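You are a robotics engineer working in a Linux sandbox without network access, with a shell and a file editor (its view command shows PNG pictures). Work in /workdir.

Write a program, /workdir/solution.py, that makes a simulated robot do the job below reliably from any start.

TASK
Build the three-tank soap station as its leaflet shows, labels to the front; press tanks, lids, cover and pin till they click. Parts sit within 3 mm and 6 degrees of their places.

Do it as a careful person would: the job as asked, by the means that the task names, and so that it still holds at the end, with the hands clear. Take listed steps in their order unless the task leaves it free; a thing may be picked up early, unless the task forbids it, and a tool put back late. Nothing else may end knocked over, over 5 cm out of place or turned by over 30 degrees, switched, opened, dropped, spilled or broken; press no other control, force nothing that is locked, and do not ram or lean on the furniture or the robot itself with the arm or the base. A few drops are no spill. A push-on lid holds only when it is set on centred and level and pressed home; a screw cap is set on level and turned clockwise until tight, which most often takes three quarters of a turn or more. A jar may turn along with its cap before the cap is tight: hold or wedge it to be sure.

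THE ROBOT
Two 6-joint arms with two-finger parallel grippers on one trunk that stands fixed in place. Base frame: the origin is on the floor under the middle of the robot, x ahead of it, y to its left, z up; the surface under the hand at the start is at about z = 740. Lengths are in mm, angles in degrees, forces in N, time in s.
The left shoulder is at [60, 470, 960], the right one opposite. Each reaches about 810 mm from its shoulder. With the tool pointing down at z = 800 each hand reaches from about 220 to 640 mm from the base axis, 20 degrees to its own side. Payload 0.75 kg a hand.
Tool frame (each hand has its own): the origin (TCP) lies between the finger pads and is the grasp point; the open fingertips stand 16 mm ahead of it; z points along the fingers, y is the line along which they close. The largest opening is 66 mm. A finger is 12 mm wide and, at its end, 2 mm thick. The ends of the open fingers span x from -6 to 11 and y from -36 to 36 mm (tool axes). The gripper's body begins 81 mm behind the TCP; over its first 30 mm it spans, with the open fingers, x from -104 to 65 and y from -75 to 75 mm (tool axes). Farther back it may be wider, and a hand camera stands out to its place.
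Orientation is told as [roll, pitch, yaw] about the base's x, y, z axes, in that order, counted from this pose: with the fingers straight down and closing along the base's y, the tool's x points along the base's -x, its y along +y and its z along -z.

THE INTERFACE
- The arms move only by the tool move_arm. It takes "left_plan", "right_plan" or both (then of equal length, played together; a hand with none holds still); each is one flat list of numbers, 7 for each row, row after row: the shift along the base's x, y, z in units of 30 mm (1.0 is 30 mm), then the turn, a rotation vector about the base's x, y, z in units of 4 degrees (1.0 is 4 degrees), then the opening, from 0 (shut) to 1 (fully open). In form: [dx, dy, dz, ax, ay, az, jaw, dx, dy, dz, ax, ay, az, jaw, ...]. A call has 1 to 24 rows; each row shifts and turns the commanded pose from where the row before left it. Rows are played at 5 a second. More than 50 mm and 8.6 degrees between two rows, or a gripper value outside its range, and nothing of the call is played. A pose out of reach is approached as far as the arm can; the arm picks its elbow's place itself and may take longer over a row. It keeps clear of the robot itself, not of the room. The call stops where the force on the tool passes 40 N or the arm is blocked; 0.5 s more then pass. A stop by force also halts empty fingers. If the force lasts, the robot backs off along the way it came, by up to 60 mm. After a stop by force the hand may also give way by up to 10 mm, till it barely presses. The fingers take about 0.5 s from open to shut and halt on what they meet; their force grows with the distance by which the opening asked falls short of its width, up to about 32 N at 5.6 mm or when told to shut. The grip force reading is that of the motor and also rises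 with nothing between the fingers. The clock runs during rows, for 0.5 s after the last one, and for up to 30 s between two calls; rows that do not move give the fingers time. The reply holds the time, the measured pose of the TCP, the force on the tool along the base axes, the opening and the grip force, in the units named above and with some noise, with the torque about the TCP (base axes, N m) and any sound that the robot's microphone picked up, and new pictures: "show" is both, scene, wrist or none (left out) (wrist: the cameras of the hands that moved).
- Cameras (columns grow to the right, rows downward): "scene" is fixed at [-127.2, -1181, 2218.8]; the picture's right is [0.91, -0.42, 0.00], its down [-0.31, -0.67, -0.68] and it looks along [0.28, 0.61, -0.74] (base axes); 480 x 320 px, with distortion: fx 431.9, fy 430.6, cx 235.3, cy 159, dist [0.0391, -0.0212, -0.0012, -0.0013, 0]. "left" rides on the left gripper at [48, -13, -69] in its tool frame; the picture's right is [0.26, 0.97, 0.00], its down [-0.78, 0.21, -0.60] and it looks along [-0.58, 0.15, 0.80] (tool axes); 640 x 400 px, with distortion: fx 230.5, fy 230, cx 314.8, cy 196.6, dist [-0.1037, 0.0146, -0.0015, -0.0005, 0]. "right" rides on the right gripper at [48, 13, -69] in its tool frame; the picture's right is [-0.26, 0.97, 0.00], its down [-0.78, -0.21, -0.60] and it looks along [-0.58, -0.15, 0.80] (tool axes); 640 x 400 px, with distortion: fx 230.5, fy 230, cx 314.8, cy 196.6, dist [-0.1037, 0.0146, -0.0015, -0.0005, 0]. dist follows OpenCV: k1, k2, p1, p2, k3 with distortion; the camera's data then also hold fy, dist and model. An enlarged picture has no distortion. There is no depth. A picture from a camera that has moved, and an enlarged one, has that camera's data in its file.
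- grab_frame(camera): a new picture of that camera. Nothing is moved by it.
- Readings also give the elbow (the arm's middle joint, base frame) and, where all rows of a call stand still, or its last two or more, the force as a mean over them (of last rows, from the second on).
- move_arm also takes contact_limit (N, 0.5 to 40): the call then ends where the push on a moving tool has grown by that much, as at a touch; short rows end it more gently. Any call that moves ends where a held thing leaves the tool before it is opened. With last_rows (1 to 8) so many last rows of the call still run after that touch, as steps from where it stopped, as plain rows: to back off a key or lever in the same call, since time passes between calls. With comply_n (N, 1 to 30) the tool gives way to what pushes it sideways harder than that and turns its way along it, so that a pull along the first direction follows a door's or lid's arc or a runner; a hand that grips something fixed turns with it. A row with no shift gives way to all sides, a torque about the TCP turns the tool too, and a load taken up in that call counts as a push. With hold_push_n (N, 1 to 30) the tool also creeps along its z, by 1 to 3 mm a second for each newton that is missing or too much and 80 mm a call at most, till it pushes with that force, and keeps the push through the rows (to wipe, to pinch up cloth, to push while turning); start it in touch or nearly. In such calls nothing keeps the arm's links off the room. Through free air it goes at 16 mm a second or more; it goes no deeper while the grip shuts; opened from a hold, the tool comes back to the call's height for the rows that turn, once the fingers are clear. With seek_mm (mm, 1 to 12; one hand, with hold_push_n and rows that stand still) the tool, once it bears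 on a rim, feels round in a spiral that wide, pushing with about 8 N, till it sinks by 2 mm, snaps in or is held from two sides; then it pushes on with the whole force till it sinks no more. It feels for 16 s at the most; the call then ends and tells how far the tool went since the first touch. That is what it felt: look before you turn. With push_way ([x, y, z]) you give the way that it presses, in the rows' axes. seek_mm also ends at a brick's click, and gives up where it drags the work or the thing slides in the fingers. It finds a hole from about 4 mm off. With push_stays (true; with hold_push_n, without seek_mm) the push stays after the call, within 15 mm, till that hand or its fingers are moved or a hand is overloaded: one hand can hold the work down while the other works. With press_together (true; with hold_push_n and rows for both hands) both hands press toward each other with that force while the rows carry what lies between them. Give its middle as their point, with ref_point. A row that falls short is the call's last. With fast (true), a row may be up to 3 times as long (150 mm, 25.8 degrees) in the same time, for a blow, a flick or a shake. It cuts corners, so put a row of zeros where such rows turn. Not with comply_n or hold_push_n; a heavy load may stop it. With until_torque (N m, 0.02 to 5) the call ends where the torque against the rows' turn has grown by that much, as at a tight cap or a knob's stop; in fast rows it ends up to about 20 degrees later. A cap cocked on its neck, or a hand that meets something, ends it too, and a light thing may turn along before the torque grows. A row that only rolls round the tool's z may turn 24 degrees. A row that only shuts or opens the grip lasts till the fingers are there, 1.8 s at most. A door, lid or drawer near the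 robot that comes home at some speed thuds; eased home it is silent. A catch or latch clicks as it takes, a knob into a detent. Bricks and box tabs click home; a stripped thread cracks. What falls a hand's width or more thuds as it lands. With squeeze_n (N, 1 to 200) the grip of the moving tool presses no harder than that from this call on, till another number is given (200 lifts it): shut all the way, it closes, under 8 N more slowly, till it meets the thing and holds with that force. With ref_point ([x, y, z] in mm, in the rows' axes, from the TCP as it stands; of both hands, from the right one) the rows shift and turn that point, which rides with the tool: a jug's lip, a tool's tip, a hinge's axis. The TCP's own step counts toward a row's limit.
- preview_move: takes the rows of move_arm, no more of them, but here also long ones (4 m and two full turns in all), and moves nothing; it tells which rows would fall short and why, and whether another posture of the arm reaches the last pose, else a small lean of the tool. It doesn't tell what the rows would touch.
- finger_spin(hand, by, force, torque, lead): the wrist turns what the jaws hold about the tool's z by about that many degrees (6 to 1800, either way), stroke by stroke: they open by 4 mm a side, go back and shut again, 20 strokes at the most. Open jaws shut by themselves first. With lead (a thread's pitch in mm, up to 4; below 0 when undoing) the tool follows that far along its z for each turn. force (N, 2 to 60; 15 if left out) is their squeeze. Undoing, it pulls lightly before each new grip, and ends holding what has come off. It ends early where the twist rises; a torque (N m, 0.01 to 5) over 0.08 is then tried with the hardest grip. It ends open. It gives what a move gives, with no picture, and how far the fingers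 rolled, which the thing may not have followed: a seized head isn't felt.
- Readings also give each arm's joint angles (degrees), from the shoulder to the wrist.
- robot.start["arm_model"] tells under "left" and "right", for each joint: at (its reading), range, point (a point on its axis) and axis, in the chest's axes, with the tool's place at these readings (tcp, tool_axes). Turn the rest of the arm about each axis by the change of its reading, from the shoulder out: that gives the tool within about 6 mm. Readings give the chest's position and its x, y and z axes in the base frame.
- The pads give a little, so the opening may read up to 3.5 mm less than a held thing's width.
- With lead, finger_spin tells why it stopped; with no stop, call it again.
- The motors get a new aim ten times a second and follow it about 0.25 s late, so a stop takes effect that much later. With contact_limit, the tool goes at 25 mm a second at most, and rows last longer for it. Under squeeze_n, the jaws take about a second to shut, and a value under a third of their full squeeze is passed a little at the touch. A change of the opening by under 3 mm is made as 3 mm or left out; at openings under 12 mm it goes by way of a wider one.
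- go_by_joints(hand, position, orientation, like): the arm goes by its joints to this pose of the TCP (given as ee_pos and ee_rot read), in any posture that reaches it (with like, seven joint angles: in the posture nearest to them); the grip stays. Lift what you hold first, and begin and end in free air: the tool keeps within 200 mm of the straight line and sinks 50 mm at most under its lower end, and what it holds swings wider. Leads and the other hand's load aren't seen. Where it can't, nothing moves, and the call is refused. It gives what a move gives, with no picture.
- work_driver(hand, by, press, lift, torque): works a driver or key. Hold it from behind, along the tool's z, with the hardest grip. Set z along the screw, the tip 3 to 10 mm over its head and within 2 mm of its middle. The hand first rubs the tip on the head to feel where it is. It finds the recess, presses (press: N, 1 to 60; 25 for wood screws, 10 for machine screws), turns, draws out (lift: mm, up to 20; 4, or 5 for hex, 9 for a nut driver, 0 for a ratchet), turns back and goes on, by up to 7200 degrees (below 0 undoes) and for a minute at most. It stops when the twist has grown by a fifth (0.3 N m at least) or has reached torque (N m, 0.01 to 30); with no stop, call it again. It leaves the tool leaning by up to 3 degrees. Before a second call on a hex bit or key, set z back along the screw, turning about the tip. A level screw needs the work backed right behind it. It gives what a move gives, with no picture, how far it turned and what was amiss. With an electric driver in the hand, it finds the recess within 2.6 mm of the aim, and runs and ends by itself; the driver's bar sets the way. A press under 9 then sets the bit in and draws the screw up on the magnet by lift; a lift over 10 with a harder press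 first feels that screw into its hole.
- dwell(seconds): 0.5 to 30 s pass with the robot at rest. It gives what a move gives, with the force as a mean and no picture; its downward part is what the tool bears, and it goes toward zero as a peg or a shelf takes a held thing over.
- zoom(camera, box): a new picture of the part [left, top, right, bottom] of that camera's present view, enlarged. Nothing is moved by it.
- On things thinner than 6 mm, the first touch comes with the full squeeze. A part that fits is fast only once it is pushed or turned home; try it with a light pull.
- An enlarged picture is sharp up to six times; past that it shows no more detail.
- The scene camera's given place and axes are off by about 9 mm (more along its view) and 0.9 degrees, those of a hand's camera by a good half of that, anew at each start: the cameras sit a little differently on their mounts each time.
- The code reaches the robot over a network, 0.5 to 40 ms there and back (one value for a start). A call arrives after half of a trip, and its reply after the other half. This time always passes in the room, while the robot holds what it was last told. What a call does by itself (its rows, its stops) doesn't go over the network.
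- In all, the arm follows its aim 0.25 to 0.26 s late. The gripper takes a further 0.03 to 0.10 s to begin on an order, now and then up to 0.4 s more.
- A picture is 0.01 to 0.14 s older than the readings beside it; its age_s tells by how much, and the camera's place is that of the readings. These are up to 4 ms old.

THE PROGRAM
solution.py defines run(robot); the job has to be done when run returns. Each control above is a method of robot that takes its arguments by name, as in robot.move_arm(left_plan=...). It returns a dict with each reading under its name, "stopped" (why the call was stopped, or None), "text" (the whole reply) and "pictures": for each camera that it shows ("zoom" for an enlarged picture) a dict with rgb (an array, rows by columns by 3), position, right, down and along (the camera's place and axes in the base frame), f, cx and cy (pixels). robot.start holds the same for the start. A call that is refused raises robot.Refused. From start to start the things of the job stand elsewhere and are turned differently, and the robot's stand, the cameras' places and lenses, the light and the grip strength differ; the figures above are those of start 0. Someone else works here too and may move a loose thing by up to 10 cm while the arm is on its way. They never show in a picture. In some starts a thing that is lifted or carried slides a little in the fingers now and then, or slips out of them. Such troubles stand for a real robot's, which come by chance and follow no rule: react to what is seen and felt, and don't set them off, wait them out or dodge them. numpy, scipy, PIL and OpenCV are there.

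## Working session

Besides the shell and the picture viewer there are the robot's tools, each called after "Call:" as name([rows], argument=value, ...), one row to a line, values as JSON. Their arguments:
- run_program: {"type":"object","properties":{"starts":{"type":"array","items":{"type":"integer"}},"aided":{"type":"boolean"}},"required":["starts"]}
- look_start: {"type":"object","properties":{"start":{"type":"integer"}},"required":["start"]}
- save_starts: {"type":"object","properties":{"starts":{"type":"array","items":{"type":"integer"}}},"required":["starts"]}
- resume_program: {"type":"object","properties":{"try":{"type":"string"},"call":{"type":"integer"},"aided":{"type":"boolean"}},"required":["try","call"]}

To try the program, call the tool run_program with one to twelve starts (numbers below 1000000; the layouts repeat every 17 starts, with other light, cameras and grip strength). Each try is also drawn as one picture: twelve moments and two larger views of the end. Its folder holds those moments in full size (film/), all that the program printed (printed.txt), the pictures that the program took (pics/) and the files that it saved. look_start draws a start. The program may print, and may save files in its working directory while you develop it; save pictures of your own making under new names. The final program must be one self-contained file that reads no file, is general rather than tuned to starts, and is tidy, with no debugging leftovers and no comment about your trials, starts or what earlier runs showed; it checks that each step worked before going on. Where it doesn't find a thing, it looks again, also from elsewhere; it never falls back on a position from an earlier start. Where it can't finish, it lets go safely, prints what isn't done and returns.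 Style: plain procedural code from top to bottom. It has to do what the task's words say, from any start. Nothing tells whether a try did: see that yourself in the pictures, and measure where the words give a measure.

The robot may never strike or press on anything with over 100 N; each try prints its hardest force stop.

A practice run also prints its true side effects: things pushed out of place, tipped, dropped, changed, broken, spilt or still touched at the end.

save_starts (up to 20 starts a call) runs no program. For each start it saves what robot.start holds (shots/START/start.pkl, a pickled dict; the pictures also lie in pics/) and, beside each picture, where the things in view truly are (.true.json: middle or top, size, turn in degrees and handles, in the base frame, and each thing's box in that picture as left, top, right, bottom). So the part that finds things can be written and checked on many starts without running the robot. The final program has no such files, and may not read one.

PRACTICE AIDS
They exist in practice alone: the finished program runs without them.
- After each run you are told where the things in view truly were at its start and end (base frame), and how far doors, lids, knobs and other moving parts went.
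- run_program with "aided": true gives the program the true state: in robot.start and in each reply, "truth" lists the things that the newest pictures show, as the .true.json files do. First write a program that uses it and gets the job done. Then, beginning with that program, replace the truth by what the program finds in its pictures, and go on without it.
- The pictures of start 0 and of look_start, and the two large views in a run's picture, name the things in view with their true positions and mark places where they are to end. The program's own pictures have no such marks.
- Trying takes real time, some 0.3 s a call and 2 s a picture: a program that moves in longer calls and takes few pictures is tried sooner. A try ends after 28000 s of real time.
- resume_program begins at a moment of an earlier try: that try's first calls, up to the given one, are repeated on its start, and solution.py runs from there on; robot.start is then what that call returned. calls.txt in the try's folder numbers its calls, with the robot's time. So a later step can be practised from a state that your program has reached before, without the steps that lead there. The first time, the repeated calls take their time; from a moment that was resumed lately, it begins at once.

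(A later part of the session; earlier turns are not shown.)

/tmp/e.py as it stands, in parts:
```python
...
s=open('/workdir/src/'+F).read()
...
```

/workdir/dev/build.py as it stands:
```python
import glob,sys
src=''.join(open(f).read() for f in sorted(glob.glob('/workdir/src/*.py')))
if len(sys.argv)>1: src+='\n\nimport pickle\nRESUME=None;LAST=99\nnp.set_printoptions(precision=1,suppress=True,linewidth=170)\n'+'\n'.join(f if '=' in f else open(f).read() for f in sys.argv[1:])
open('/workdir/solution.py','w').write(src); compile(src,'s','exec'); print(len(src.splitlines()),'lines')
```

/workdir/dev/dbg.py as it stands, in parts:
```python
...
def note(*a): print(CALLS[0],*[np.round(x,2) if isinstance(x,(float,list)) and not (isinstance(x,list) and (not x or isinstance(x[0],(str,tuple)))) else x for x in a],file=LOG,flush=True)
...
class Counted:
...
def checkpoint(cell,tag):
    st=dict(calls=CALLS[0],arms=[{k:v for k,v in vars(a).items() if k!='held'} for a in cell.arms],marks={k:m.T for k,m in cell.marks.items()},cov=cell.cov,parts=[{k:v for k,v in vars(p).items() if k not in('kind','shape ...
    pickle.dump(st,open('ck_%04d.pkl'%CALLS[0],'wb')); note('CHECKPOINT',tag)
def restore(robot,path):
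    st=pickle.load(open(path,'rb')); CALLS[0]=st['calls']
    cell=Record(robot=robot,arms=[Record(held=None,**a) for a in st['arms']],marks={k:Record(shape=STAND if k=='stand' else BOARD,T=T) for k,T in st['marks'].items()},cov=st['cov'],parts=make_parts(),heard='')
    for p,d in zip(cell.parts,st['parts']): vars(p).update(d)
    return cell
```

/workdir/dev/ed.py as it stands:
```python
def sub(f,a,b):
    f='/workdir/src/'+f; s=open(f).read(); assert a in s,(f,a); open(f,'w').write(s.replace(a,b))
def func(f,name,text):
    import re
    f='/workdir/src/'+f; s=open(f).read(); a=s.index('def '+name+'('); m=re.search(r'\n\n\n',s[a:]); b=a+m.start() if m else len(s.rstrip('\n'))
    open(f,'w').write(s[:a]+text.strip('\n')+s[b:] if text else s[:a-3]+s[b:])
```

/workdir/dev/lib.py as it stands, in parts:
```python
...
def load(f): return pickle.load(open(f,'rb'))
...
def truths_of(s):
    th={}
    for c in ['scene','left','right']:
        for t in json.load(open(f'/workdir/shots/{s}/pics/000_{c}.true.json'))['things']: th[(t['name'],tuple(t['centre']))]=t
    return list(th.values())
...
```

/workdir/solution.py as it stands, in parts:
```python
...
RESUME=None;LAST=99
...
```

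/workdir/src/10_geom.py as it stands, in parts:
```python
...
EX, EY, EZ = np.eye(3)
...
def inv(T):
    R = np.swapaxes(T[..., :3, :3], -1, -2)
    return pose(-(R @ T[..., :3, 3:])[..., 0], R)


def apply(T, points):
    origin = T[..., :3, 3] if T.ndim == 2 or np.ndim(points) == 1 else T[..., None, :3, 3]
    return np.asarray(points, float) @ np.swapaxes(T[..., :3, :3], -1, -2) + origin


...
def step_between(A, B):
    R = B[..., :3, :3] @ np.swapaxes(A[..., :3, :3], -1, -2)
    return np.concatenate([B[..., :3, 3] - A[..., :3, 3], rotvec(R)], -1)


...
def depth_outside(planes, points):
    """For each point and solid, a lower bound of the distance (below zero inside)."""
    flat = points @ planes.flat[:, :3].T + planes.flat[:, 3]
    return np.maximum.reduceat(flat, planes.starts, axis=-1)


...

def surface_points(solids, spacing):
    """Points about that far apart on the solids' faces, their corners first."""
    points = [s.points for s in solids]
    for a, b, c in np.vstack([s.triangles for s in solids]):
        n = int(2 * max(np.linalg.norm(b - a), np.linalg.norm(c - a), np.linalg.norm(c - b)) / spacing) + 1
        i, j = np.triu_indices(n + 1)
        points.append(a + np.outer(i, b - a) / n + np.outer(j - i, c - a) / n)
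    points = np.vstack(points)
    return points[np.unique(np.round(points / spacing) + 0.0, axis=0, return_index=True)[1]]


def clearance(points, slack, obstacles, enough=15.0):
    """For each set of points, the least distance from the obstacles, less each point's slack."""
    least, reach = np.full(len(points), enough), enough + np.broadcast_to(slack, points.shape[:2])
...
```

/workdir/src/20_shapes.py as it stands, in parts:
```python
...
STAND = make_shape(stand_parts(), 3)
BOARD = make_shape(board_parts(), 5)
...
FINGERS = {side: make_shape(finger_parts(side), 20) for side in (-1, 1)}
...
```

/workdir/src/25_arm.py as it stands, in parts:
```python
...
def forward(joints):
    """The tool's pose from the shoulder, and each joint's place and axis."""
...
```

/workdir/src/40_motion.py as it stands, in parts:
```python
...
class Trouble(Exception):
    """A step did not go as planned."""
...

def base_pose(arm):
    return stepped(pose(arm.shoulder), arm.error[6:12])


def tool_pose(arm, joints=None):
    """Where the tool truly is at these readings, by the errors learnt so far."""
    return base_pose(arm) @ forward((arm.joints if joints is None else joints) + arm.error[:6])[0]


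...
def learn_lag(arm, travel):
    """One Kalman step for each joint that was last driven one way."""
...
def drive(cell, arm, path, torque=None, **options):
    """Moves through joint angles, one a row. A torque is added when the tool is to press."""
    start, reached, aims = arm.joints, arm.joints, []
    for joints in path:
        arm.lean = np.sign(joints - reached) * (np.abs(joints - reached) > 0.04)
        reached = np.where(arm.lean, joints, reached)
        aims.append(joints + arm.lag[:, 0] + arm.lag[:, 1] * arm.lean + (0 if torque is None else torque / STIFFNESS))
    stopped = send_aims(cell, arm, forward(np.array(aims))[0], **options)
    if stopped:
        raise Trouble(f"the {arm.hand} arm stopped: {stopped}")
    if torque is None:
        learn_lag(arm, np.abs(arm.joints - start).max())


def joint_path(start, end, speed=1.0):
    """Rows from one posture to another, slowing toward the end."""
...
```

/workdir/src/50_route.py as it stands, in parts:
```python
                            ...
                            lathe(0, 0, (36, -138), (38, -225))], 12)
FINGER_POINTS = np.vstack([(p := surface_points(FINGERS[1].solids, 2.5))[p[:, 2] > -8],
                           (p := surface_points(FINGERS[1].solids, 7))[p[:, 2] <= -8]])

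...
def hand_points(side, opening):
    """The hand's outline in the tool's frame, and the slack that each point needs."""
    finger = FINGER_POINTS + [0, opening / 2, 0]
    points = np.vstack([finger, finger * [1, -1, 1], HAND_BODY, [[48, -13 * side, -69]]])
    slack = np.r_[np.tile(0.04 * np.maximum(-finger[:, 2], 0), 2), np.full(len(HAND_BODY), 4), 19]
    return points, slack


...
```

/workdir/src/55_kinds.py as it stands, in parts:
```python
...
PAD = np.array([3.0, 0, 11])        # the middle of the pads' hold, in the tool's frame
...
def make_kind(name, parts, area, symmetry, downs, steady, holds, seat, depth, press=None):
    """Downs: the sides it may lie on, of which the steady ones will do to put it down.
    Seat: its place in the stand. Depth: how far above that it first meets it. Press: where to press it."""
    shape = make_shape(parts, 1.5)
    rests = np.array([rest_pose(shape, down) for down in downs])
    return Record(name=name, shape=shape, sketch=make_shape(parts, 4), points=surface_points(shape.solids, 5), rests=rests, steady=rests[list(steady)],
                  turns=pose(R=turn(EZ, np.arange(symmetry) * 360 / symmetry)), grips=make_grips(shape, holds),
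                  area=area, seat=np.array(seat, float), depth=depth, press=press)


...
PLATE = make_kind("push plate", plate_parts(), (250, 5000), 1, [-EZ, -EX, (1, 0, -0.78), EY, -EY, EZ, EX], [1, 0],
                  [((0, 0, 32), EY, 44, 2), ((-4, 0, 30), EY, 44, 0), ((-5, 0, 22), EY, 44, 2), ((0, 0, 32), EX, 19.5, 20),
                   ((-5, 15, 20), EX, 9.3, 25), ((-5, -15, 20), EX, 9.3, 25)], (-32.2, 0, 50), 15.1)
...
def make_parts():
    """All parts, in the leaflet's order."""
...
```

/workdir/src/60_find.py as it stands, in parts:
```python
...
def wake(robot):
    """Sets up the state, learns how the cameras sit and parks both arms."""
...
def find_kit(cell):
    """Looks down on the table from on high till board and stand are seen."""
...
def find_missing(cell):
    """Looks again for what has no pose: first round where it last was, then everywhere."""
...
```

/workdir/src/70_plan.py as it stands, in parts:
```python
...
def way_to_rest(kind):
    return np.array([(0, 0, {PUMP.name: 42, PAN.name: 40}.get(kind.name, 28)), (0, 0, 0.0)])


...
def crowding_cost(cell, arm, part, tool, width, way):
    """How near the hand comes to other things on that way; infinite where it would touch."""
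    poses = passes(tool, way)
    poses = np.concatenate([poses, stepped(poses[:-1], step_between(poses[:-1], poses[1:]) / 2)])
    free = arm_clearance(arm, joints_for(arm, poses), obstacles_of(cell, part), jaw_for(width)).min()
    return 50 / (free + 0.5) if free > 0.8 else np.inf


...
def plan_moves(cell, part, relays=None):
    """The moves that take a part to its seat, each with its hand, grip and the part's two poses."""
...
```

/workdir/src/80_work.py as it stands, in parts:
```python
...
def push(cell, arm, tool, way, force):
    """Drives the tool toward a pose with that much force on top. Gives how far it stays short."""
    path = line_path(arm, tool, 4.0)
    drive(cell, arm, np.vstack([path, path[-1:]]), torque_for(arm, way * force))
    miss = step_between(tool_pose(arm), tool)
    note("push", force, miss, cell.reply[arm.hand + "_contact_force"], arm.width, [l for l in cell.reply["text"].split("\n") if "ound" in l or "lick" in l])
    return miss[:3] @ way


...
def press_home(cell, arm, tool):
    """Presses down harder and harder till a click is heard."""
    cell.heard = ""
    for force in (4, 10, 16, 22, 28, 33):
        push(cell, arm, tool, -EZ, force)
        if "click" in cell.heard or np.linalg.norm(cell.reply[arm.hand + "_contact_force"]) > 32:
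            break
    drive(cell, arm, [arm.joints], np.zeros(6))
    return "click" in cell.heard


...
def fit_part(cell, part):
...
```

View /workdir/runs/015_start0/film.png

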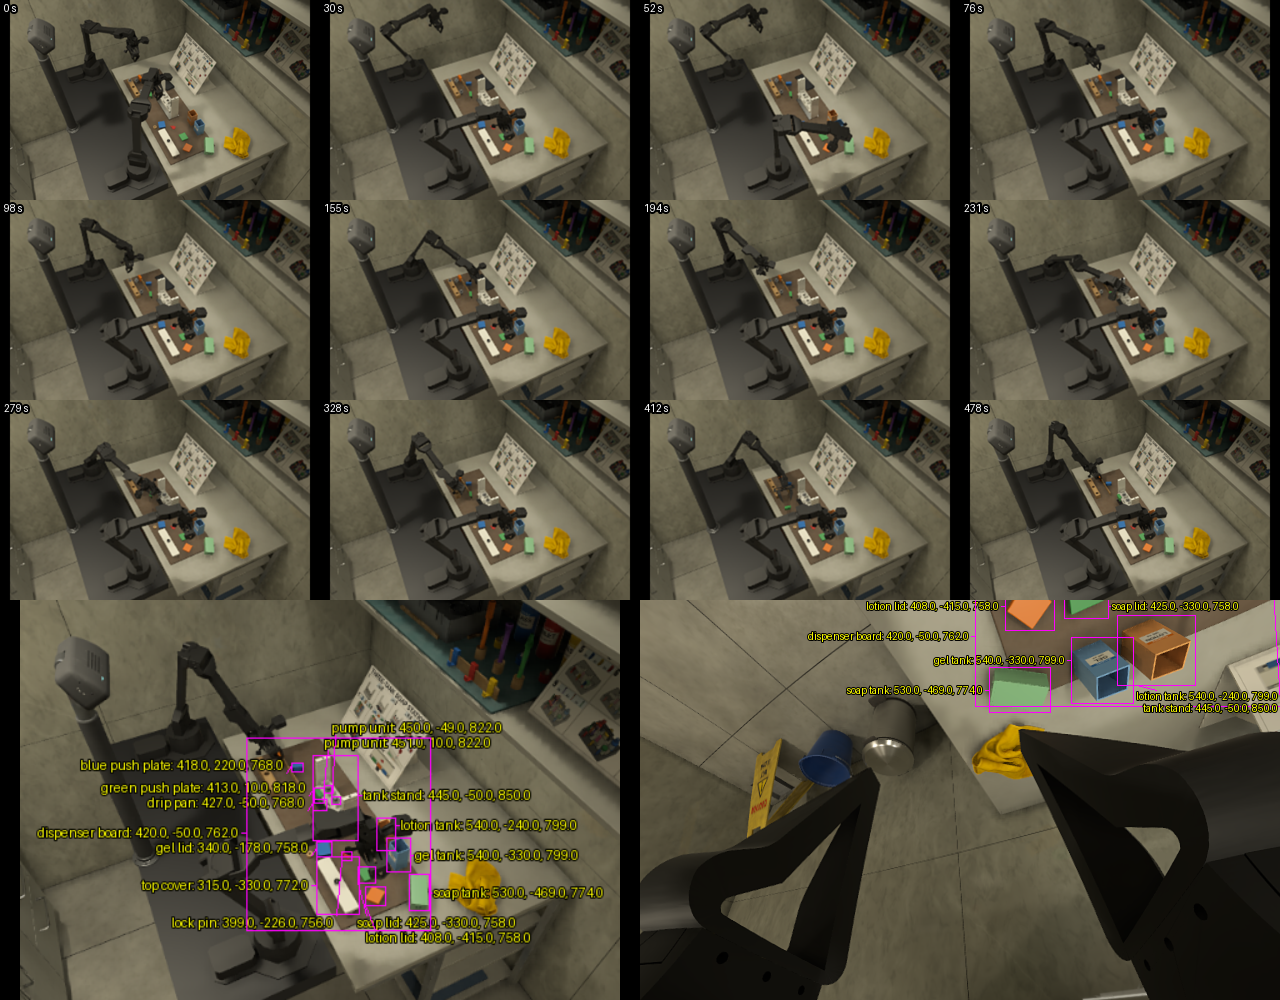

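```bash
cd /workdir && cat dev/mont.py; ls runs/015_start0/pics/*.png | tail -12; ls runs/015_start8/pics/*.png | tail -12
```

```text
import sys,cv2,numpy as np
def mont(files,out,cols=3,w=640,h=400):
    ims=[]
    for f in files:
        im=cv2.imread(f) if isinstance(f,str) else f
        s=min(w/im.shape[1],h/im.shape[0]); 
        if abs(s-1)>.01: im=cv2.resize(im,None,fx=s,fy=s,interpolation=cv2.INTER_AREA)
        c=np.zeros((h,w,3),np.uint8); c[:im.shape[0],:im.shape[1]]=im[:h,:w]
        if isinstance(f,str): cv2.putText(c,f.split('/')[-1][:-4],(3,14),0,.5,(255,255,0),1)
        ims.append(c)
    while len(ims)%cols: ims.append(np.zeros((h,w,3),np.uint8))
    cv2.imwrite(out,np.vstack([np.hstack(ims[i:i+cols]) for i in range(0,len(ims),cols)]))
if __name__=='__main__':
    cols,w=int(sys.argv[1]),int(sys.argv[2])
    mont(sys.argv[3:],'/workdir/dev/m.png',cols,w,int(w*.625))
runs/015_start0/pics/263_zoom.png
runs/015_start0/pics/272_zoom.png
runs/015_start0/pics/277_left.png
runs/015_start0/pics/278_zoom.png
runs/015_start0/pics/280_left.png
runs/015_start0/pics/281_zoom.png
runs/015_start0/pics/294_left.png
runs/015_start0/pics/295_zoom.png
runs/015_start0/pics/297_zoom.png
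runs/015_start0/pics/301_zoom.png
runs/015_start0/pics/304_left.png
runs/015_start0/pics/305_zoom.png
runs/015_start8/pics/209_left.png
runs/015_start8/pics/210_zoom.png
runs/015_start8/pics/223_left.png
runs/015_start8/pics/224_zoom.png
runs/015_start8/pics/228_zoom.png
runs/015_start8/pics/231_zoom.png
runs/015_start8/pics/235_left.png
runs/015_start8/pics/236_zoom.png
runs/015_start8/pics/245_zoom.png
runs/015_start8/pics/249_left.png
runs/015_start8/pics/262_left.png
runs/015_start8/pics/263_zoom.png
```

```bash
cd /workdir && python3 dev/mont.py 3 520 runs/015_start0/pics/{297_zoom,304_left,305_zoom}.png runs/015_start8/pics/{249_left,262_left,263_zoom}.png && python3 - <<'E'
exec(open('dev/lib.py').read())
st=load('runs/015_start0/ck_0277.pkl')
B=st['marks']['board']; print(B[:3,3]); 
for p in st['parts']:
    if 'orange' in p['name']: print(p['T'], inv(B)@p['T'])
a=Record(**st['arms'][0]); print(inv(B)@tool_pose(a), a.joints)
E
```

```text
[446.07 -43.17 750.  ]
[[  1.    -0.02  -0.03 379.59]
 [  0.02   1.     0.   315.63]
 [  0.03  -0.     1.   754.08]
 [  0.     0.     0.     1.  ]] [[  1.    -0.    -0.03 -61.18]
 [  0.     1.     0.   359.74]
 [  0.03  -0.     1.     4.08]
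 [  0.     0.     0.     1.  ]]
[[ -0.85  -0.01   0.53 -66.61]
 [ -0.01   1.    -0.   358.6 ]
 [ -0.53  -0.01  -0.85  48.54]
 [  0.     0.     0.     1.  ]] [ -35.81   13.52  140.44   87.18   16.8  -127.53]
```

View /workdir/dev/m.png

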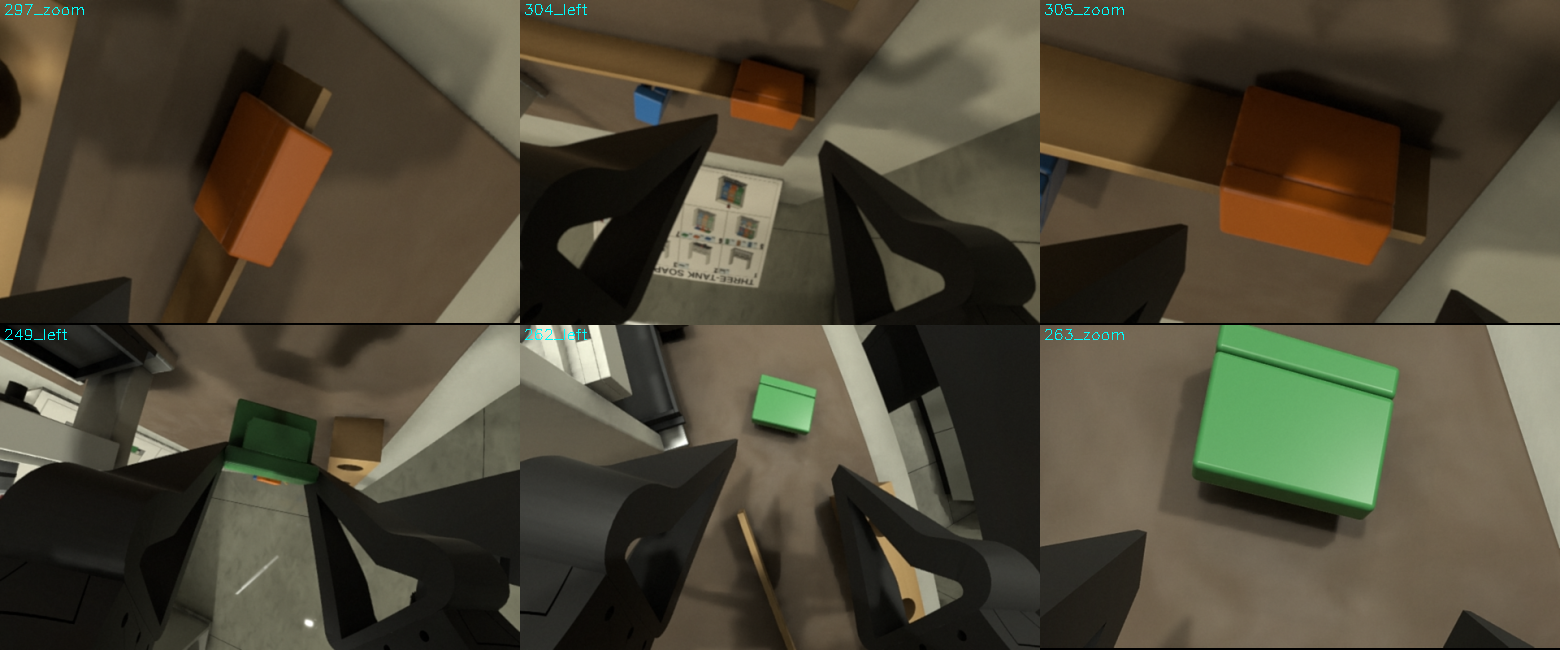

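```bash
cd /workdir && cat >> dev/lib.py <<'E'
def ck_cell(path):
    st=load(path)
    cell=Record(arms=[Record(**{'held':None,**a}) for a in st['arms']],marks={k:Record(shape=STAND if k=='stand' else BOARD,T=T) for k,T in st['marks'].items()},cov=st['cov'],parts=make_parts(),heard='')
    for p,d in zip(cell.parts,st['parts']): vars(p).update(d)
    return cell
E
python3 - <<'E'
exec(open('dev/lib.py').read())
cell=ck_cell('runs/015_start0/ck_0277.pkl'); part=cell.parts[5]; B=cell.marks['board'].T
m=plan_moves(cell,part)[0]; tool=part.T@m.grip; print(inv(B)@tool); print(apply(m.grip,PAD))
print(crowding_cost(cell,m.arm,part,tool,44,way_to_rest(PLATE)))
pts,sl=hand_points(1,54); w=apply(inv(B)@tool,pts); d=depth_outside(BOARD.planes,w); print(d.min(0)); print(w[d[:,2].argmin()],pts[d[:,2].argmin()])
for t in truths_of(0):
    if 'plate' in t['name'] or 'board' in t['name']: print(t)
E
```

```text
[[ -0.85  -0.     0.53 -65.57]
 [ -0.     1.    -0.   359.82]
 [ -0.53  -0.    -0.85  46.98]
 [  0.     0.     0.     1.  ]]
[ 0.  0. 32.]
29.638877955103098
[ 29.06  34.78   1.19 393.19 619.39 499.39]
[-61.33 389.38  33.19] [ 3.67 29.59 13.9 ]
{'name': 'green push plate', 'centre': [383.0, 103.0, 771.0], 'size': [44.0, 20.0, 36.0], 'yaw': 71.0, 'tilt': 7, 'foot_top_z': [750.0, 791.0], 'box': [463, 67, 512, 91]}
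{'name': 'orange push plate', 'centre': [383.0, 310.0, 772.0], 'size': [44.0, 20.0, 36.0], 'yaw': -90.0, 'tilt': 1, 'foot_top_z': [754.0, 790.0], 'box': [600, 33, 651, 61]}
{'name': 'blue push plate', 'centre': [418.0, 220.0, 768.0], 'size': [44.0, 20.0, 36.0], 'yaw': 157.0, 'tilt': 0, 'foot_top_z': [750.0, 786.0], 'box': [535, 68, 582, 108]}
```

```bash
cd /workdir && python3 - <<'E'
exec(open('dev/ed.py').read())
func('10_geom.py','surface_points','''
def surface_points(solids, spacing):
    """Points about that far apart on the solids: their corners, then their edges, then their faces."""
    rims, faces = [s.points for s in solids], []
    for a, b in [s.points[list(edge[:2])] for s in solids for edge in s.edges]:
        rims.append(np.linspace(a, b, int(1.5 * np.linalg.norm(b - a) / spacing) + 2))
    for a, b, c in np.vstack([s.triangles for s in solids]):
        n = int(2 * max(np.linalg.norm(b - a), np.linalg.norm(c - a), np.linalg.norm(c - b)) / spacing) + 1
        i, j = np.triu_indices(n + 1)
        faces.append(a + np.outer(i, b - a) / n + np.outer(j - i, c - a) / n)
    points = np.vstack(rims + faces)
    return points[np.unique(np.round(points / spacing) + 0.0, axis=0, return_index=True)[1]]
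''')
sub('50_route.py','''FINGER_POINTS = np.vstack([(p := surface_points(FINGERS[1].solids, 2.5))[p[:, 2] > -8],
                           (p := surface_points(FINGERS[1].solids, 7))[p[:, 2] <= -8]])''',
'''FINGER_POINTS = np.vstack([(p := surface_points(FINGERS[1].solids, spacing))[(low < p[:, 2]) & (p[:, 2] <= high)]
                           for spacing, low, high in ((1.5, 13, 17), (2.5, -8, 13), (7, -90, -8))])''')
sub('55_kinds.py','''[((0, 0, 32), EY, 44, 2), ((-4, 0, 30), EY, 44, 0), ((-5, 0, 22), EY, 44, 2), ((0, 0, 32), EX, 19.5, 20),''',
'''[((-3, 0, 30), EY, 44, 0), ((-5, 0, 22), EY, 44, 2), ((-8, 0, 29), EY, 44, 3), ((-4, 0, 33), EY, 44, 3),
                   ((0, 0, 35), EY, 44, 6), ((0, 0, 32), EX, 19.5, 20),''')
sub('40_motion.py','''    if torque is None:
        learn_lag(arm, np.abs(arm.joints - start).max())''','''    if torque is None:
        if force_on(cell, arm) > 24:
            raise Trouble(f"the {arm.hand} hand has met something")
        note("   drive", len(path), step_between(forward(path[-1])[0], forward(arm.joints)[0])[:3], cell.reply[arm.hand + "_contact_force"], (10 * (path[-1] - start)).round().astype(int), (100 * (arm.joints - path[-1])).round().astype(int), (100 * arm.lag[:, 1]).round().astype(int))
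        learn_lag(arm, np.abs(arm.joints - start).max())''')
sub('40_motion.py','''def base_pose(arm):''','''def force_on(cell, arm):
    return np.linalg.norm(cell.reply[arm.hand + "_contact_force"])


def base_pose(arm):''')
sub('80_work.py','''np.linalg.norm(cell.reply[arm.hand + "_contact_force"]) > 32''','force_on(cell, arm) > 32')
sub('80_work.py','''[l for l in cell.reply["text"].split("\\n") if "ound" in l or "lick" in l]''','''[l for l in cell.reply["text"].split("\\n") if not l.startswith(("left_", "right_", "chest", "time_s"))]''')
E
cat > dev/t_work.py <<'E'
import traceback
def run(robot):
    robot=Counted(robot)
    if RESUME: cell=restore(robot,RESUME)
    else:
        cell=wake(robot); find_kit(cell); find_missing(cell)
    for part in cell.parts[:LAST]:
        if part.fitted: continue
        for k in range(3):
            checkpoint(cell,part.name)
            try: fit_part(cell,part); break
            except Trouble as e:
                print(part.name,e); note(traceback.format_exc())
                if any(a.held for a in cell.arms): return
    checkpoint(cell,'end')
E
python3 dev/build.py dev/dbg.py dev/t_work.py "RESUME='/workdir/runs/015_start0/ck_0261.pkl'"
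```

```text
1836 lines
```

Call:
resume_program(try="015_start0", call=261)

```text
start 0: the program ran to its end; ended at 968 s after 365 calls; force stops 1, the hardest at 45 N; side effects: disp tank is still touched; disp lid is still touched; picture: runs/016_start0/film.png
truly, at the start (base frame, mm): drip pan middle [532.0, 196.0, 758.0], turned -83.0 degrees; pump unit middle [295.0, 305.0, 778.0], turned -90.0 degrees; green push plate middle [383.0, 103.0, 771.0], turned 71.0 degrees; pump unit middle [343.0, 286.0, 776.0], turned -89.0 degrees; orange push plate middle [383.0, 310.0, 772.0], turned -90.0 degrees; pump unit middle [329.0, 155.0, 776.0], turned -94.0 degrees; blue push plate middle [418.0, 220.0, 768.0], turned 157.0 degrees; soap tank middle [530.0, -469.0, 774.0], turned 152.0 degrees; soap lid middle [425.0, -330.0, 758.0], turned -90.0 degrees; lotion tank middle [540.0, -240.0, 799.0], turned -90.0 degrees; lotion lid middle [408.0, -415.0, 758.0], turned 35.0 degrees; gel tank middle [540.0, -330.0, 799.0], turned -90.0 degrees; gel lid middle [340.0, -178.0, 758.0], turned 74.0 degrees; top cover middle [315.0, -330.0, 772.0], turned -90.0 degrees; lock pin middle [399.0, -226.0, 756.0], turned 41.0 degrees; tank stand middle [445.0, -50.0, 850.0], turned -90.0 degrees
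truly, at the end (base frame, mm): drip pan middle [427.0, -50.0, 768.0], turned -90.0 degrees; green push plate middle [413.0, 11.0, 818.0], turned -90.0 degrees; orange push plate middle [413.0, -50.0, 818.0], turned -90.0 degrees; blue push plate middle [413.0, -110.0, 818.0], turned -90.0 degrees; soap tank middle [450.0, 10.0, 881.0], turned -92.0 degrees; soap lid middle [450.0, 10.0, 934.0], turned -91.0 degrees; lotion tank middle [450.0, -50.0, 881.0], turned -90.0 degrees; lotion lid middle [451.0, -49.0, 934.0], turned -90.0 degrees; gel tank middle [450.0, -110.0, 881.0], turned -90.0 degrees; gel lid middle [340.0, -178.0, 758.0], turned 74.0 degrees; top cover middle [315.0, -330.0, 772.0], turned -90.0 degrees; lock pin middle [400.0, -226.0, 756.0], turned 41.0 degrees; tank stand middle [445.0, -50.0, 850.0], turned -90.0 degrees; dispenser board middle [420.0, -50.0, 762.0], turned -90.0 degrees; soap station leaflet middle [784.0, 188.0, 873.0], turned -89.0 degrees
lotion lid the right arm stopped: stopped in row 2 (right hand): the force on the tool passed its limit at 45 N (the readings are from after the stop); the commanded pose is now the measured one
```

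```bash
cd /workdir && grep -v "   drive\| stand \| board " runs/016_start0/log.txt | cut -c1-260
```

```text
261 CHECKPOINT orange push plate
266 inspect orange push plate 2 0.48 117 40 2
266 plan orange push plate [('left', np.float64(44.0), 160)]
270 take orange push plate 0.56 161 [ 0.5 -0.   0.2 -0.2  0.   0.3]
276 at grip [ 1.4 -1.1  2.  -0.1 -0.3 -0.3]
277 width 43.2 44.0
280 load orange push plate 0.35 161 [-0.4  0.2  0.6  0.1  0.5 -0.3]
284 load orange push plate 0.42 322 [ 0.5 -0.  -0.7 -0.2 -0.1  0.4]
287 load orange push plate 0.49 320 [ 0.  -0.   0.9  0.1  3.1 -0.5]
293 above [-0.1 -1.7 -0.3 -0.2 -0.  -0.5]
294 push 2.0 [ 0.5  1.4 -4.8  0.2  0.6  0.2] [-0.1 -1.9  8. ] 43.2 ["left joints allow a turn about the tool's z of: [240.0, -100.0]"]
300 above [ 0.5  0.3 -1.8 -0.1 -0.  -0.1]
301 push 2.0 [ 0.2  0.6 -6.2  0.4  0.1 -0. ] [ 0.7 -0.1  1.2] 43.2 ["left joints allow a turn about the tool's z of: [240.0, -100.0]"]
305 above [-0.5 -0.1 -0.   0.1  0.1 -0.1]
306 push 2.0 [ 0.5  0.2 -3.2 -0.  -0.1 -0. ] [-5.7  8.6 -1.2] 43.2 ["left joints allow a turn about the tool's z of: [240.0, -100.0]"]
312 above [ 0.   0.7 -1.1  0.2  0.1 -0.1]
313 push 2.0 [-0.5  0.3 -5.5  0.3  0.1  0.1] [-6.4  9.5 -0.2] 43.2 ["left joints allow a turn about the tool's z of: [240.0, -100.0]"]
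319 above [-0.  -0.3  0.9 -0.  -0.   0. ]
320 push 2.0 [-0.1 -0.3  2.8 -0.3 -0.2 -0.2] [-2.3  2.4 -2.8] 43.2 ["left joints allow a turn about the tool's z of: [240.0, -100.0]"]
321 push 2.0 [-0.1 -0.4 -2.7 -0.2 -0.1 -0.2] [-5.2  8.1 -0.2] 43.2 ["left joints allow a turn about the tool's z of: [240.0, -100.0]"]
327 seat orange push plate 0.47 322 [ 1.   0.2  0.4 -0.1 -3.6 -0. ]
327 CHECKPOINT blue push plate
333 inspect blue push plate 2 0.46 110 32 0
333 plan blue push plate [('left', np.float64(44.0), 170), ('right', np.float64(44.0), 160)]
337 take blue push plate 0.6 161 [ 0.3 -0.8  0.1 -0.2 -0.  -0. ]
343 at grip [-0.1  0.2 -0.3  0.1  0.1 -0. ]
344 width 43.2 44.0
347 load blue push plate 0.48 161 [-1.   0.5  0.5 -0.4  0.5 -0. ]
350 load blue push plate 0.59 161 [-0.  -0.4  0.4  0.9 -1.   0.9]
353 put [ 0.7 -0.5 -0.3  0.1 -0.1 -0.1]
357 plan blue push plate [('right', np.float64(44.0), 160)]
363 take blue push plate 0.64 161 [ 2.7  0.6 -0.4  0.8 -0.3  1.3]
366 at grip [-0.3 -0.4  0.2 -0.3 -0.2  0.4]
367 width 43.2 44.0
370 load blue push plate 0.53 157 [-0.6  0.3 -0.6 -0.4 -0.8  0.3]
373 load blue push plate 0.47 314 [ 0.3 -0.2  0.2  0.1  1.4  0.4]
376 load blue push plate 0.48 314 [ 0.3  0.   0.1 -0.1  0.9 -0.3]
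382 above [ 0.3  0.1 -0.1  0.1 -0.1 -0.1]
383 push 2.0 [-0.2 -0.2  1.2  0.1 -0.1  0. ] [2.2 1.8 1.1] 43.2 ["right joints allow a turn about the tool's z of: [100.0, -240.0]"]
384 push 2.0 [-0.4  0.5  0.1 -0.  -0.2  0.4] [1.7 1.2 1.2] 43.2 ["right joints allow a turn about the tool's z of: [100.0, -240.0]"]
390 seat blue push plate 0.54 322 [ 0.8 -0.1  0.1 -0.3 -1.6 -0.5]
390 CHECKPOINT soap tank
396 inspect soap tank 2 0.54 432 412 80
398 inspect soap tank 3 0.57 656 636 80
400 inspect soap tank 4 0.55 819 777 80
400 plan soap tank [('right', np.float64(52.0), 110), ('right', np.float64(46.0), 130)]
403 take soap tank 0.59 557 [-1.   0.1 -1.  -0.   0.   0.3]
407 at grip [ 0.6 -0.2  0.3  0.1  0.5 -0. ]
408 width 51.0 52.0
411 load soap tank 0.54 557 [-1.1  1.   0.5 -0.6  0.1 -0.5]
415 load soap tank 0.5 557 [ 0.2 -0.1  0.2 -0.   0.2  0. ]
418 put [-0.1  0.7 -0.9  0.2 -0.2  0.2]
422 plan soap tank [('right', np.float64(46.0), 130)]
426 take soap tank 0.5 511 [1.1 0.3 0.6 0.3 0.  0.6]
434 at grip [-0.8 -0.   0.2 -0.  -0.1  0.1]
435 width 44.9 46.0
438 load soap tank 0.45 394 [ 0.5  0.2 -1.5 -0.2  0.   0.1]
442 load soap tank 0.46 752 [ 0.7  0.7 -1.2 -0.6  0.8 -0.2]
445 load soap tank 0.45 748 [ 0.4  0.4 -0.4 -0.5  0.1 -0.3]
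449 above [-0.  -0.2  0.3 -0.2 -0.1  0.1]
450 push 2.0 [-0.1  0.7  0.4  0.1 -0.2  0.3] [ 0.4 -1.6  1.6] 44.9 ["right joints allow a turn about the tool's z of: [250.0, -90.0]"]
451 push 4 [ 0.1  0.5 -8.8 -0.8 -0.4  0.7] [-3.4 -3.1  9.2] 44.9 ["right joints allow a turn about the tool's z of: [250.0, -90.0]"]
452 push 10 [ 1.1  0.1 -0.3  0.  -0.5  0.2] [ 0.6  0.1 12.4] 44.9 ["right joints allow a turn about the tool's z of: [250.0, -90.0]", 'heard: snap']
453 push 16 [ 1.  -0.2 -0.4  0.1 -0.5  0.1] [-4.8 -5.9 19.2] 44.9 ["right joints allow a turn about the tool's z of: [250.0, -90.0]"]
454 push 22 [ 1.1 -0.2 -0.5  0.1 -0.5  0.1] [-2.9 -1.8 27.3] 44.9 ["right joints allow a turn about the tool's z of: [250.0, -90.0]"]
455 push 28 [ 1.1 -0.2 -0.6  0.2 -0.5  0.1] [-3.9 -3.4 32. ] 44.9 ["right joints allow a turn about the tool's z of: [250.0, -90.0]"]
462 seat soap tank 0.54 916 [ 1.   2.8 -0.7  0.6 -0.1 -1.4]
462 CHECKPOINT lotion tank
467 inspect lotion tank 2 0.44 473 382 0
467 plan lotion tank [('right', np.float64(46.0), 150)]
472 take lotion tank 0.53 420 [-1.1 -0.7 -1.3 -0.1 -0.  -0.2]
474 at grip [ 0.8 -0.2  0.2  0.   0.2 -0.2]
475 width 44.9 46.0
478 load lotion tank 0.5 420 [-0.2 -0.1 -0.1  0.1 -0.   0. ]
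482 load lotion tank 0.48 840 [ 0.1 -0.3  0.   0.1 -0.   0.1]
485 load lotion tank 0.43 840 [ 0.   0.2 -0.  -0.1  0.  -0. ]
491 above [-0.3  0.3  0.5  0.1  0.   0.1]
492 push 2.0 [ 1.4  0.7  1.6  0.2 -0.2 -0.3] [-4.3 -3.5 -1.7] 44.9 ["right joints allow a turn about the tool's z of: [50.0, -290.0]"]
493 push 4 [ 0.   0.7 -0.7 -0.  -0.3  0.4] [ 1.  -0.5  7.2] 44.9 ["right joints allow a turn about the tool's z of: [50.0, -290.0]"]
494 push 10 [ 0.2  0.7 -0.6  0.1 -0.2  0.2] [ 1.6  0.6 13.1] 44.9 ["right joints allow a turn about the tool's z of: [50.0, -290.0]"]
495 push 16 [ 0.4  0.7  0.3  0.1 -0.2  0.3] [ 0.3 -0.7 15.5] 44.9 ["right joints allow a turn about the tool's z of: [50.0, -290.0]", 'heard: snap']
496 push 22 [ 0.4  0.7  0.4  0.1 -0.1  0.3] [ 1.7 -0.4 25.8] 44.9 ["right joints allow a turn about the tool's z of: [50.0, -290.0]"]
497 push 28 [ 0.4  0.8  0.4  0.2 -0.1  0.2] [-0.8 -1.3 31.3] 44.9 ["right joints allow a turn about the tool's z of: [50.0, -290.0]"]
498 push 33 [ 0.2  0.8  0.4  0.4 -0.1  0.2] [-3.9 -2.1 33.6] 44.9 ["right joints allow a turn about the tool's z of: [50.0, -290.0]"]
505 seat lotion tank 0.4 800 [-0.1 -0.1 -0.7 -0.   0.1 -0.1]
505 CHECKPOINT gel tank
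510 inspect gel tank 2 0.45 493 410 0
510 plan gel tank [('right', np.float64(46.0), 150)]
514 take gel tank 0.61 537 [ 0.1  0.9 -1.4  0.1  0.2  0. ]
518 at grip [-0.3  0.6 -0.1  0.1 -0.1  0.2]
519 width 44.9 46.0
522 load gel tank 0.52 539 [ 0.6  0.7 -0.4 -0.3  0.3  0.2]
526 load gel tank 0.46 1007 [-0.1 -0.1  0.   0.1 -0.   0.3]
529 load gel tank 0.37 576 [-0.8 -0.5  0.5  0.2 -0.5 -0.3]
535 above [ 0.7 -0.3 -0.2 -0.1  0.  -0.2]
536 push 2.0 [-0.6  0.5 -0.3  0.1  0.3 -0.2] [1.6 1.4 0.1] 44.9 ["right joints allow a turn about the tool's z of: [240.0, -100.0]"]
537 push 4 [ 0.6 -0.2 -0.8  0.1 -0.1 -0.1] [-0.2 -0.6  5.3] 44.9 ["right joints allow a turn about the tool's z of: [240.0, -100.0]"]
538 push 10 [ 0.6 -0.3 -0.8  0.1 -0.   0.1] [-3.  -1.  11.8] 44.9 ["right joints allow a turn about the tool's z of: [240.0, -100.0]"]
539 push 16 [ 0.6 -0.3 -0.7  0.1  0.1  0.1] [-0.5 -0.9 17.3] 44.9 ["right joints allow a turn about the tool's z of: [240.0, -100.0]"]
540 push 22 [ 0.9 -0.7  0.1  0.2  0.  -0.1] [-3.8 -0.9 23.4] 44.9 ["right joints allow a turn about the tool's z of: [240.0, -100.0]", 'heard: snap']
541 push 28 [ 0.9 -0.7 -0.   0.3  0.1 -0. ] [ 0.   0.8 31.4] 44.9 ["right joints allow a turn about the tool's z of: [240.0, -100.0]"]
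542 push 33 [ 0.8 -0.8 -0.   0.2  0.1 -0. ] [-4.9 -0.5 36.1] 44.9 ["right joints allow a turn about the tool's z of: [240.0, -100.0]"]
549 seat gel tank 0.58 324 [ 0.1  1.2 -0.4  0.5  0.1  0.1]
549 CHECKPOINT soap lid
555 inspect soap lid 2 0.43 118 11 1
555 plan soap lid [('right', np.float64(46.0), 140)]
558 take soap lid 0.54 210 [ 0.5  1.4 -0.6 -0.6  0.5 -0. ]
561 at grip [ 0.4 -0.6  0.3 -0.1  0.1 -0.1]
562 width 44.9 46.0
565 load soap lid 0.43 206 [ 0.   0.1 -0.4 -0.1 -0.6 -0.3]
569 load soap lid 0.38 414 [-0.  -0.2  0.3  0.1  0.1 -0.1]
572 load soap lid 0.35 409 [-0.   0.3 -0.3 -0.4 -1.  -0.3]
577 above [ 0.4 -0.1  0.  -0.  -0.  -0. ]
578 push 2.0 [ 0.8 -1.3 -2.8 -0.2 -0.1  0.2] [-2.2 -0.2  1.1] 44.9 ["right joints allow a turn about the tool's z of: [230.0, -110.0]"]
579 push 4 [ 1.  -1.5 -3.1 -0.2 -0.1  0.1] [-1.9  0.2  4.1] 44.9 ["right joints allow a turn about the tool's z of: [230.0, -110.0]"]
580 push 10 [ 1.2 -1.9 -2.5 -0.1  0.   0. ] [-6.  -2.   7.4] 44.9 ["right joints allow a turn about the tool's z of: [230.0, -110.0]", 'heard: snap']
581 push 16 [ 1.2 -2.  -2.4 -0.1  0.1 -0. ] [-0.5  0.4 19. ] 44.9 ["right joints allow a turn about the tool's z of: [230.0, -110.0]"]
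582 push 22 [ 1.2 -2.1 -2.3 -0.2  0.1 -0. ] [-4.4 -4.2 25.5] 44.9 ["right joints allow a turn about the tool's z of: [230.0, -110.0]"]
583 push 28 [ 1.3 -2.1 -2.5 -0.1  0.1 -0. ] [-5.9 -3.5 28. ] 44.9 ["right joints allow a turn about the tool's z of: [230.0, -110.0]"]
584 push 33 [ 1.2 -2.2 -2.4 -0.1  0.1  0. ] [-1.5  0.3 38.3] 44.9 ["right joints allow a turn about the tool's z of: [230.0, -110.0]"]
591 seat soap lid 0.47 354 [ 0.7  2.6  1.9  0.5  0.1 -0.5]
591 CHECKPOINT lotion lid
597 inspect lotion lid 2 0.49 145 64 0
597 plan lotion lid [('right', np.float64(46.0), 160)]
600 take lotion lid 0.84 132 [ 1.1  0.6 -1.1  0.2 -0.2  0.2]
602 at grip [ 0.3 -0.1  0.1 -0.1 -0.1 -0.2]
603 width 44.9 46.0
606 load lotion lid 0.72 132 [ 0.2  0.3  0.1 -0.6  0.3 -0.4]
610 load lotion lid 0.58 264 [-0.  -0.2  0.4  0.5  0.3  0.3]
613 load lotion lid 0.63 264 [ 0.1 -0.  -0.1  0.2  0.3  0.1]
619 above [ 0.4 -1.  -2.6 -0.4  0.2 -0.4]
620 push 2.0 [-0.4  0.1 -2.5  0.   0.3 -0.1] [-2.8 -2.7 -0.7] 44.9 ["right joints allow a turn about the tool's z of: [40.0, -300.0]"]
621 push 4 [-0.2 -0.  -3.  -0.   0.2 -0.1] [-2.5 -3.2  5.5] 44.9 ["right joints allow a turn about the tool's z of: [40.0, -300.0]"]
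622 push 10 [-0.   0.1 -3.  -0.1  0.3  0.1] [-0.3  0.3 13. ] 44.9 ["right joints allow a turn about the tool's z of: [40.0, -300.0]"]
623 push 16 [-0.1  0.1 -3.  -0.2  0.3  0.1] [ 3.6  2.  21.2] 44.9 ["right joints allow a turn about the tool's z of: [40.0, -300.0]"]
624 push 22 [-0.1 -0.  -3.1 -0.1  0.3  0. ] [-1.8 -3.2 23.3] 44.9 ["right joints allow a turn about the tool's z of: [40.0, -300.0]"]
625 push 28 [-0.1 -0.  -3.1 -0.1  0.3  0. ] [-5.7 -4.8 28.8] 44.9 ["right joints allow a turn about the tool's z of: [40.0, -300.0]"]
626 Traceback (most recent call last):
  File "solution.py", line 1830, in run
    try: fit_part(cell,part); break
         ~~~~~~~~^^^^^^^^^^^
  File "solution.py", line 1793, in fit_part
    insert(cell, move.arm, seat)
    ~~~~~~^^^^^^^^^^^^^^^^^^^^^^
  File "solution.py", line 1763, in insert
    part.clicked = press_home(cell, arm, tool)
                   ~~~~~~~~~~^^^^^^^^^^^^^^^^^
  File "solution.py", line 1738, in press_home
    push(cell, arm, tool, -EZ, force)
    ~~~~^^^^^^^^^^^^^^^^^^^^^^^^^^^^^
  File "solution.py", line 1715, in push
    ~~~~~^^^^^^^^^^^^^^^^^^^^^^^^^^^^^^^^^^^^^^^^^^^^^^^^^^^^^^^^^^^^^^^^^^^^^^^
  File "solution.py", line 736, in drive
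    raise Trouble(f"the {arm.hand} arm stopped: {stopped}")
<run_path>.Trouble: the right arm stopped: stopped in row 2 (right hand): the force on the tool passed its limit at 45 N (the readings are from after the stop); the commanded pose is now the measured one
```

```bash
cd /workdir && ls runs/016_start0/pics/*.png | tail -14; tail -3 runs/016_start0/calls.txt; python3 dev/mont.py 2 760 $(ls runs/016_start0/pics/*.png | tail -10 | head -2) $(ls runs/016_start0/pics/*.png | tail -2)
```

```text
runs/016_start0/pics/616_zoom.png
runs/016_start0/pics/618_right.png
runs/016_start0/pics/619_zoom.png
runs/016_start0/pics/638_right.png
runs/016_start0/pics/639_zoom.png
runs/016_start0/pics/642_zoom.png
runs/016_start0/pics/645_zoom.png
runs/016_start0/pics/647_right.png
runs/016_start0/pics/648_zoom.png
runs/016_start0/pics/654_zoom.png
runs/016_start0/pics/658_right.png
runs/016_start0/pics/659_zoom.png
runs/016_start0/pics/661_right.png
runs/016_start0/pics/662_zoom.png
624 965.9 s move_arm
625 966.9 s move_arm
626 967.8 s move_arm
```

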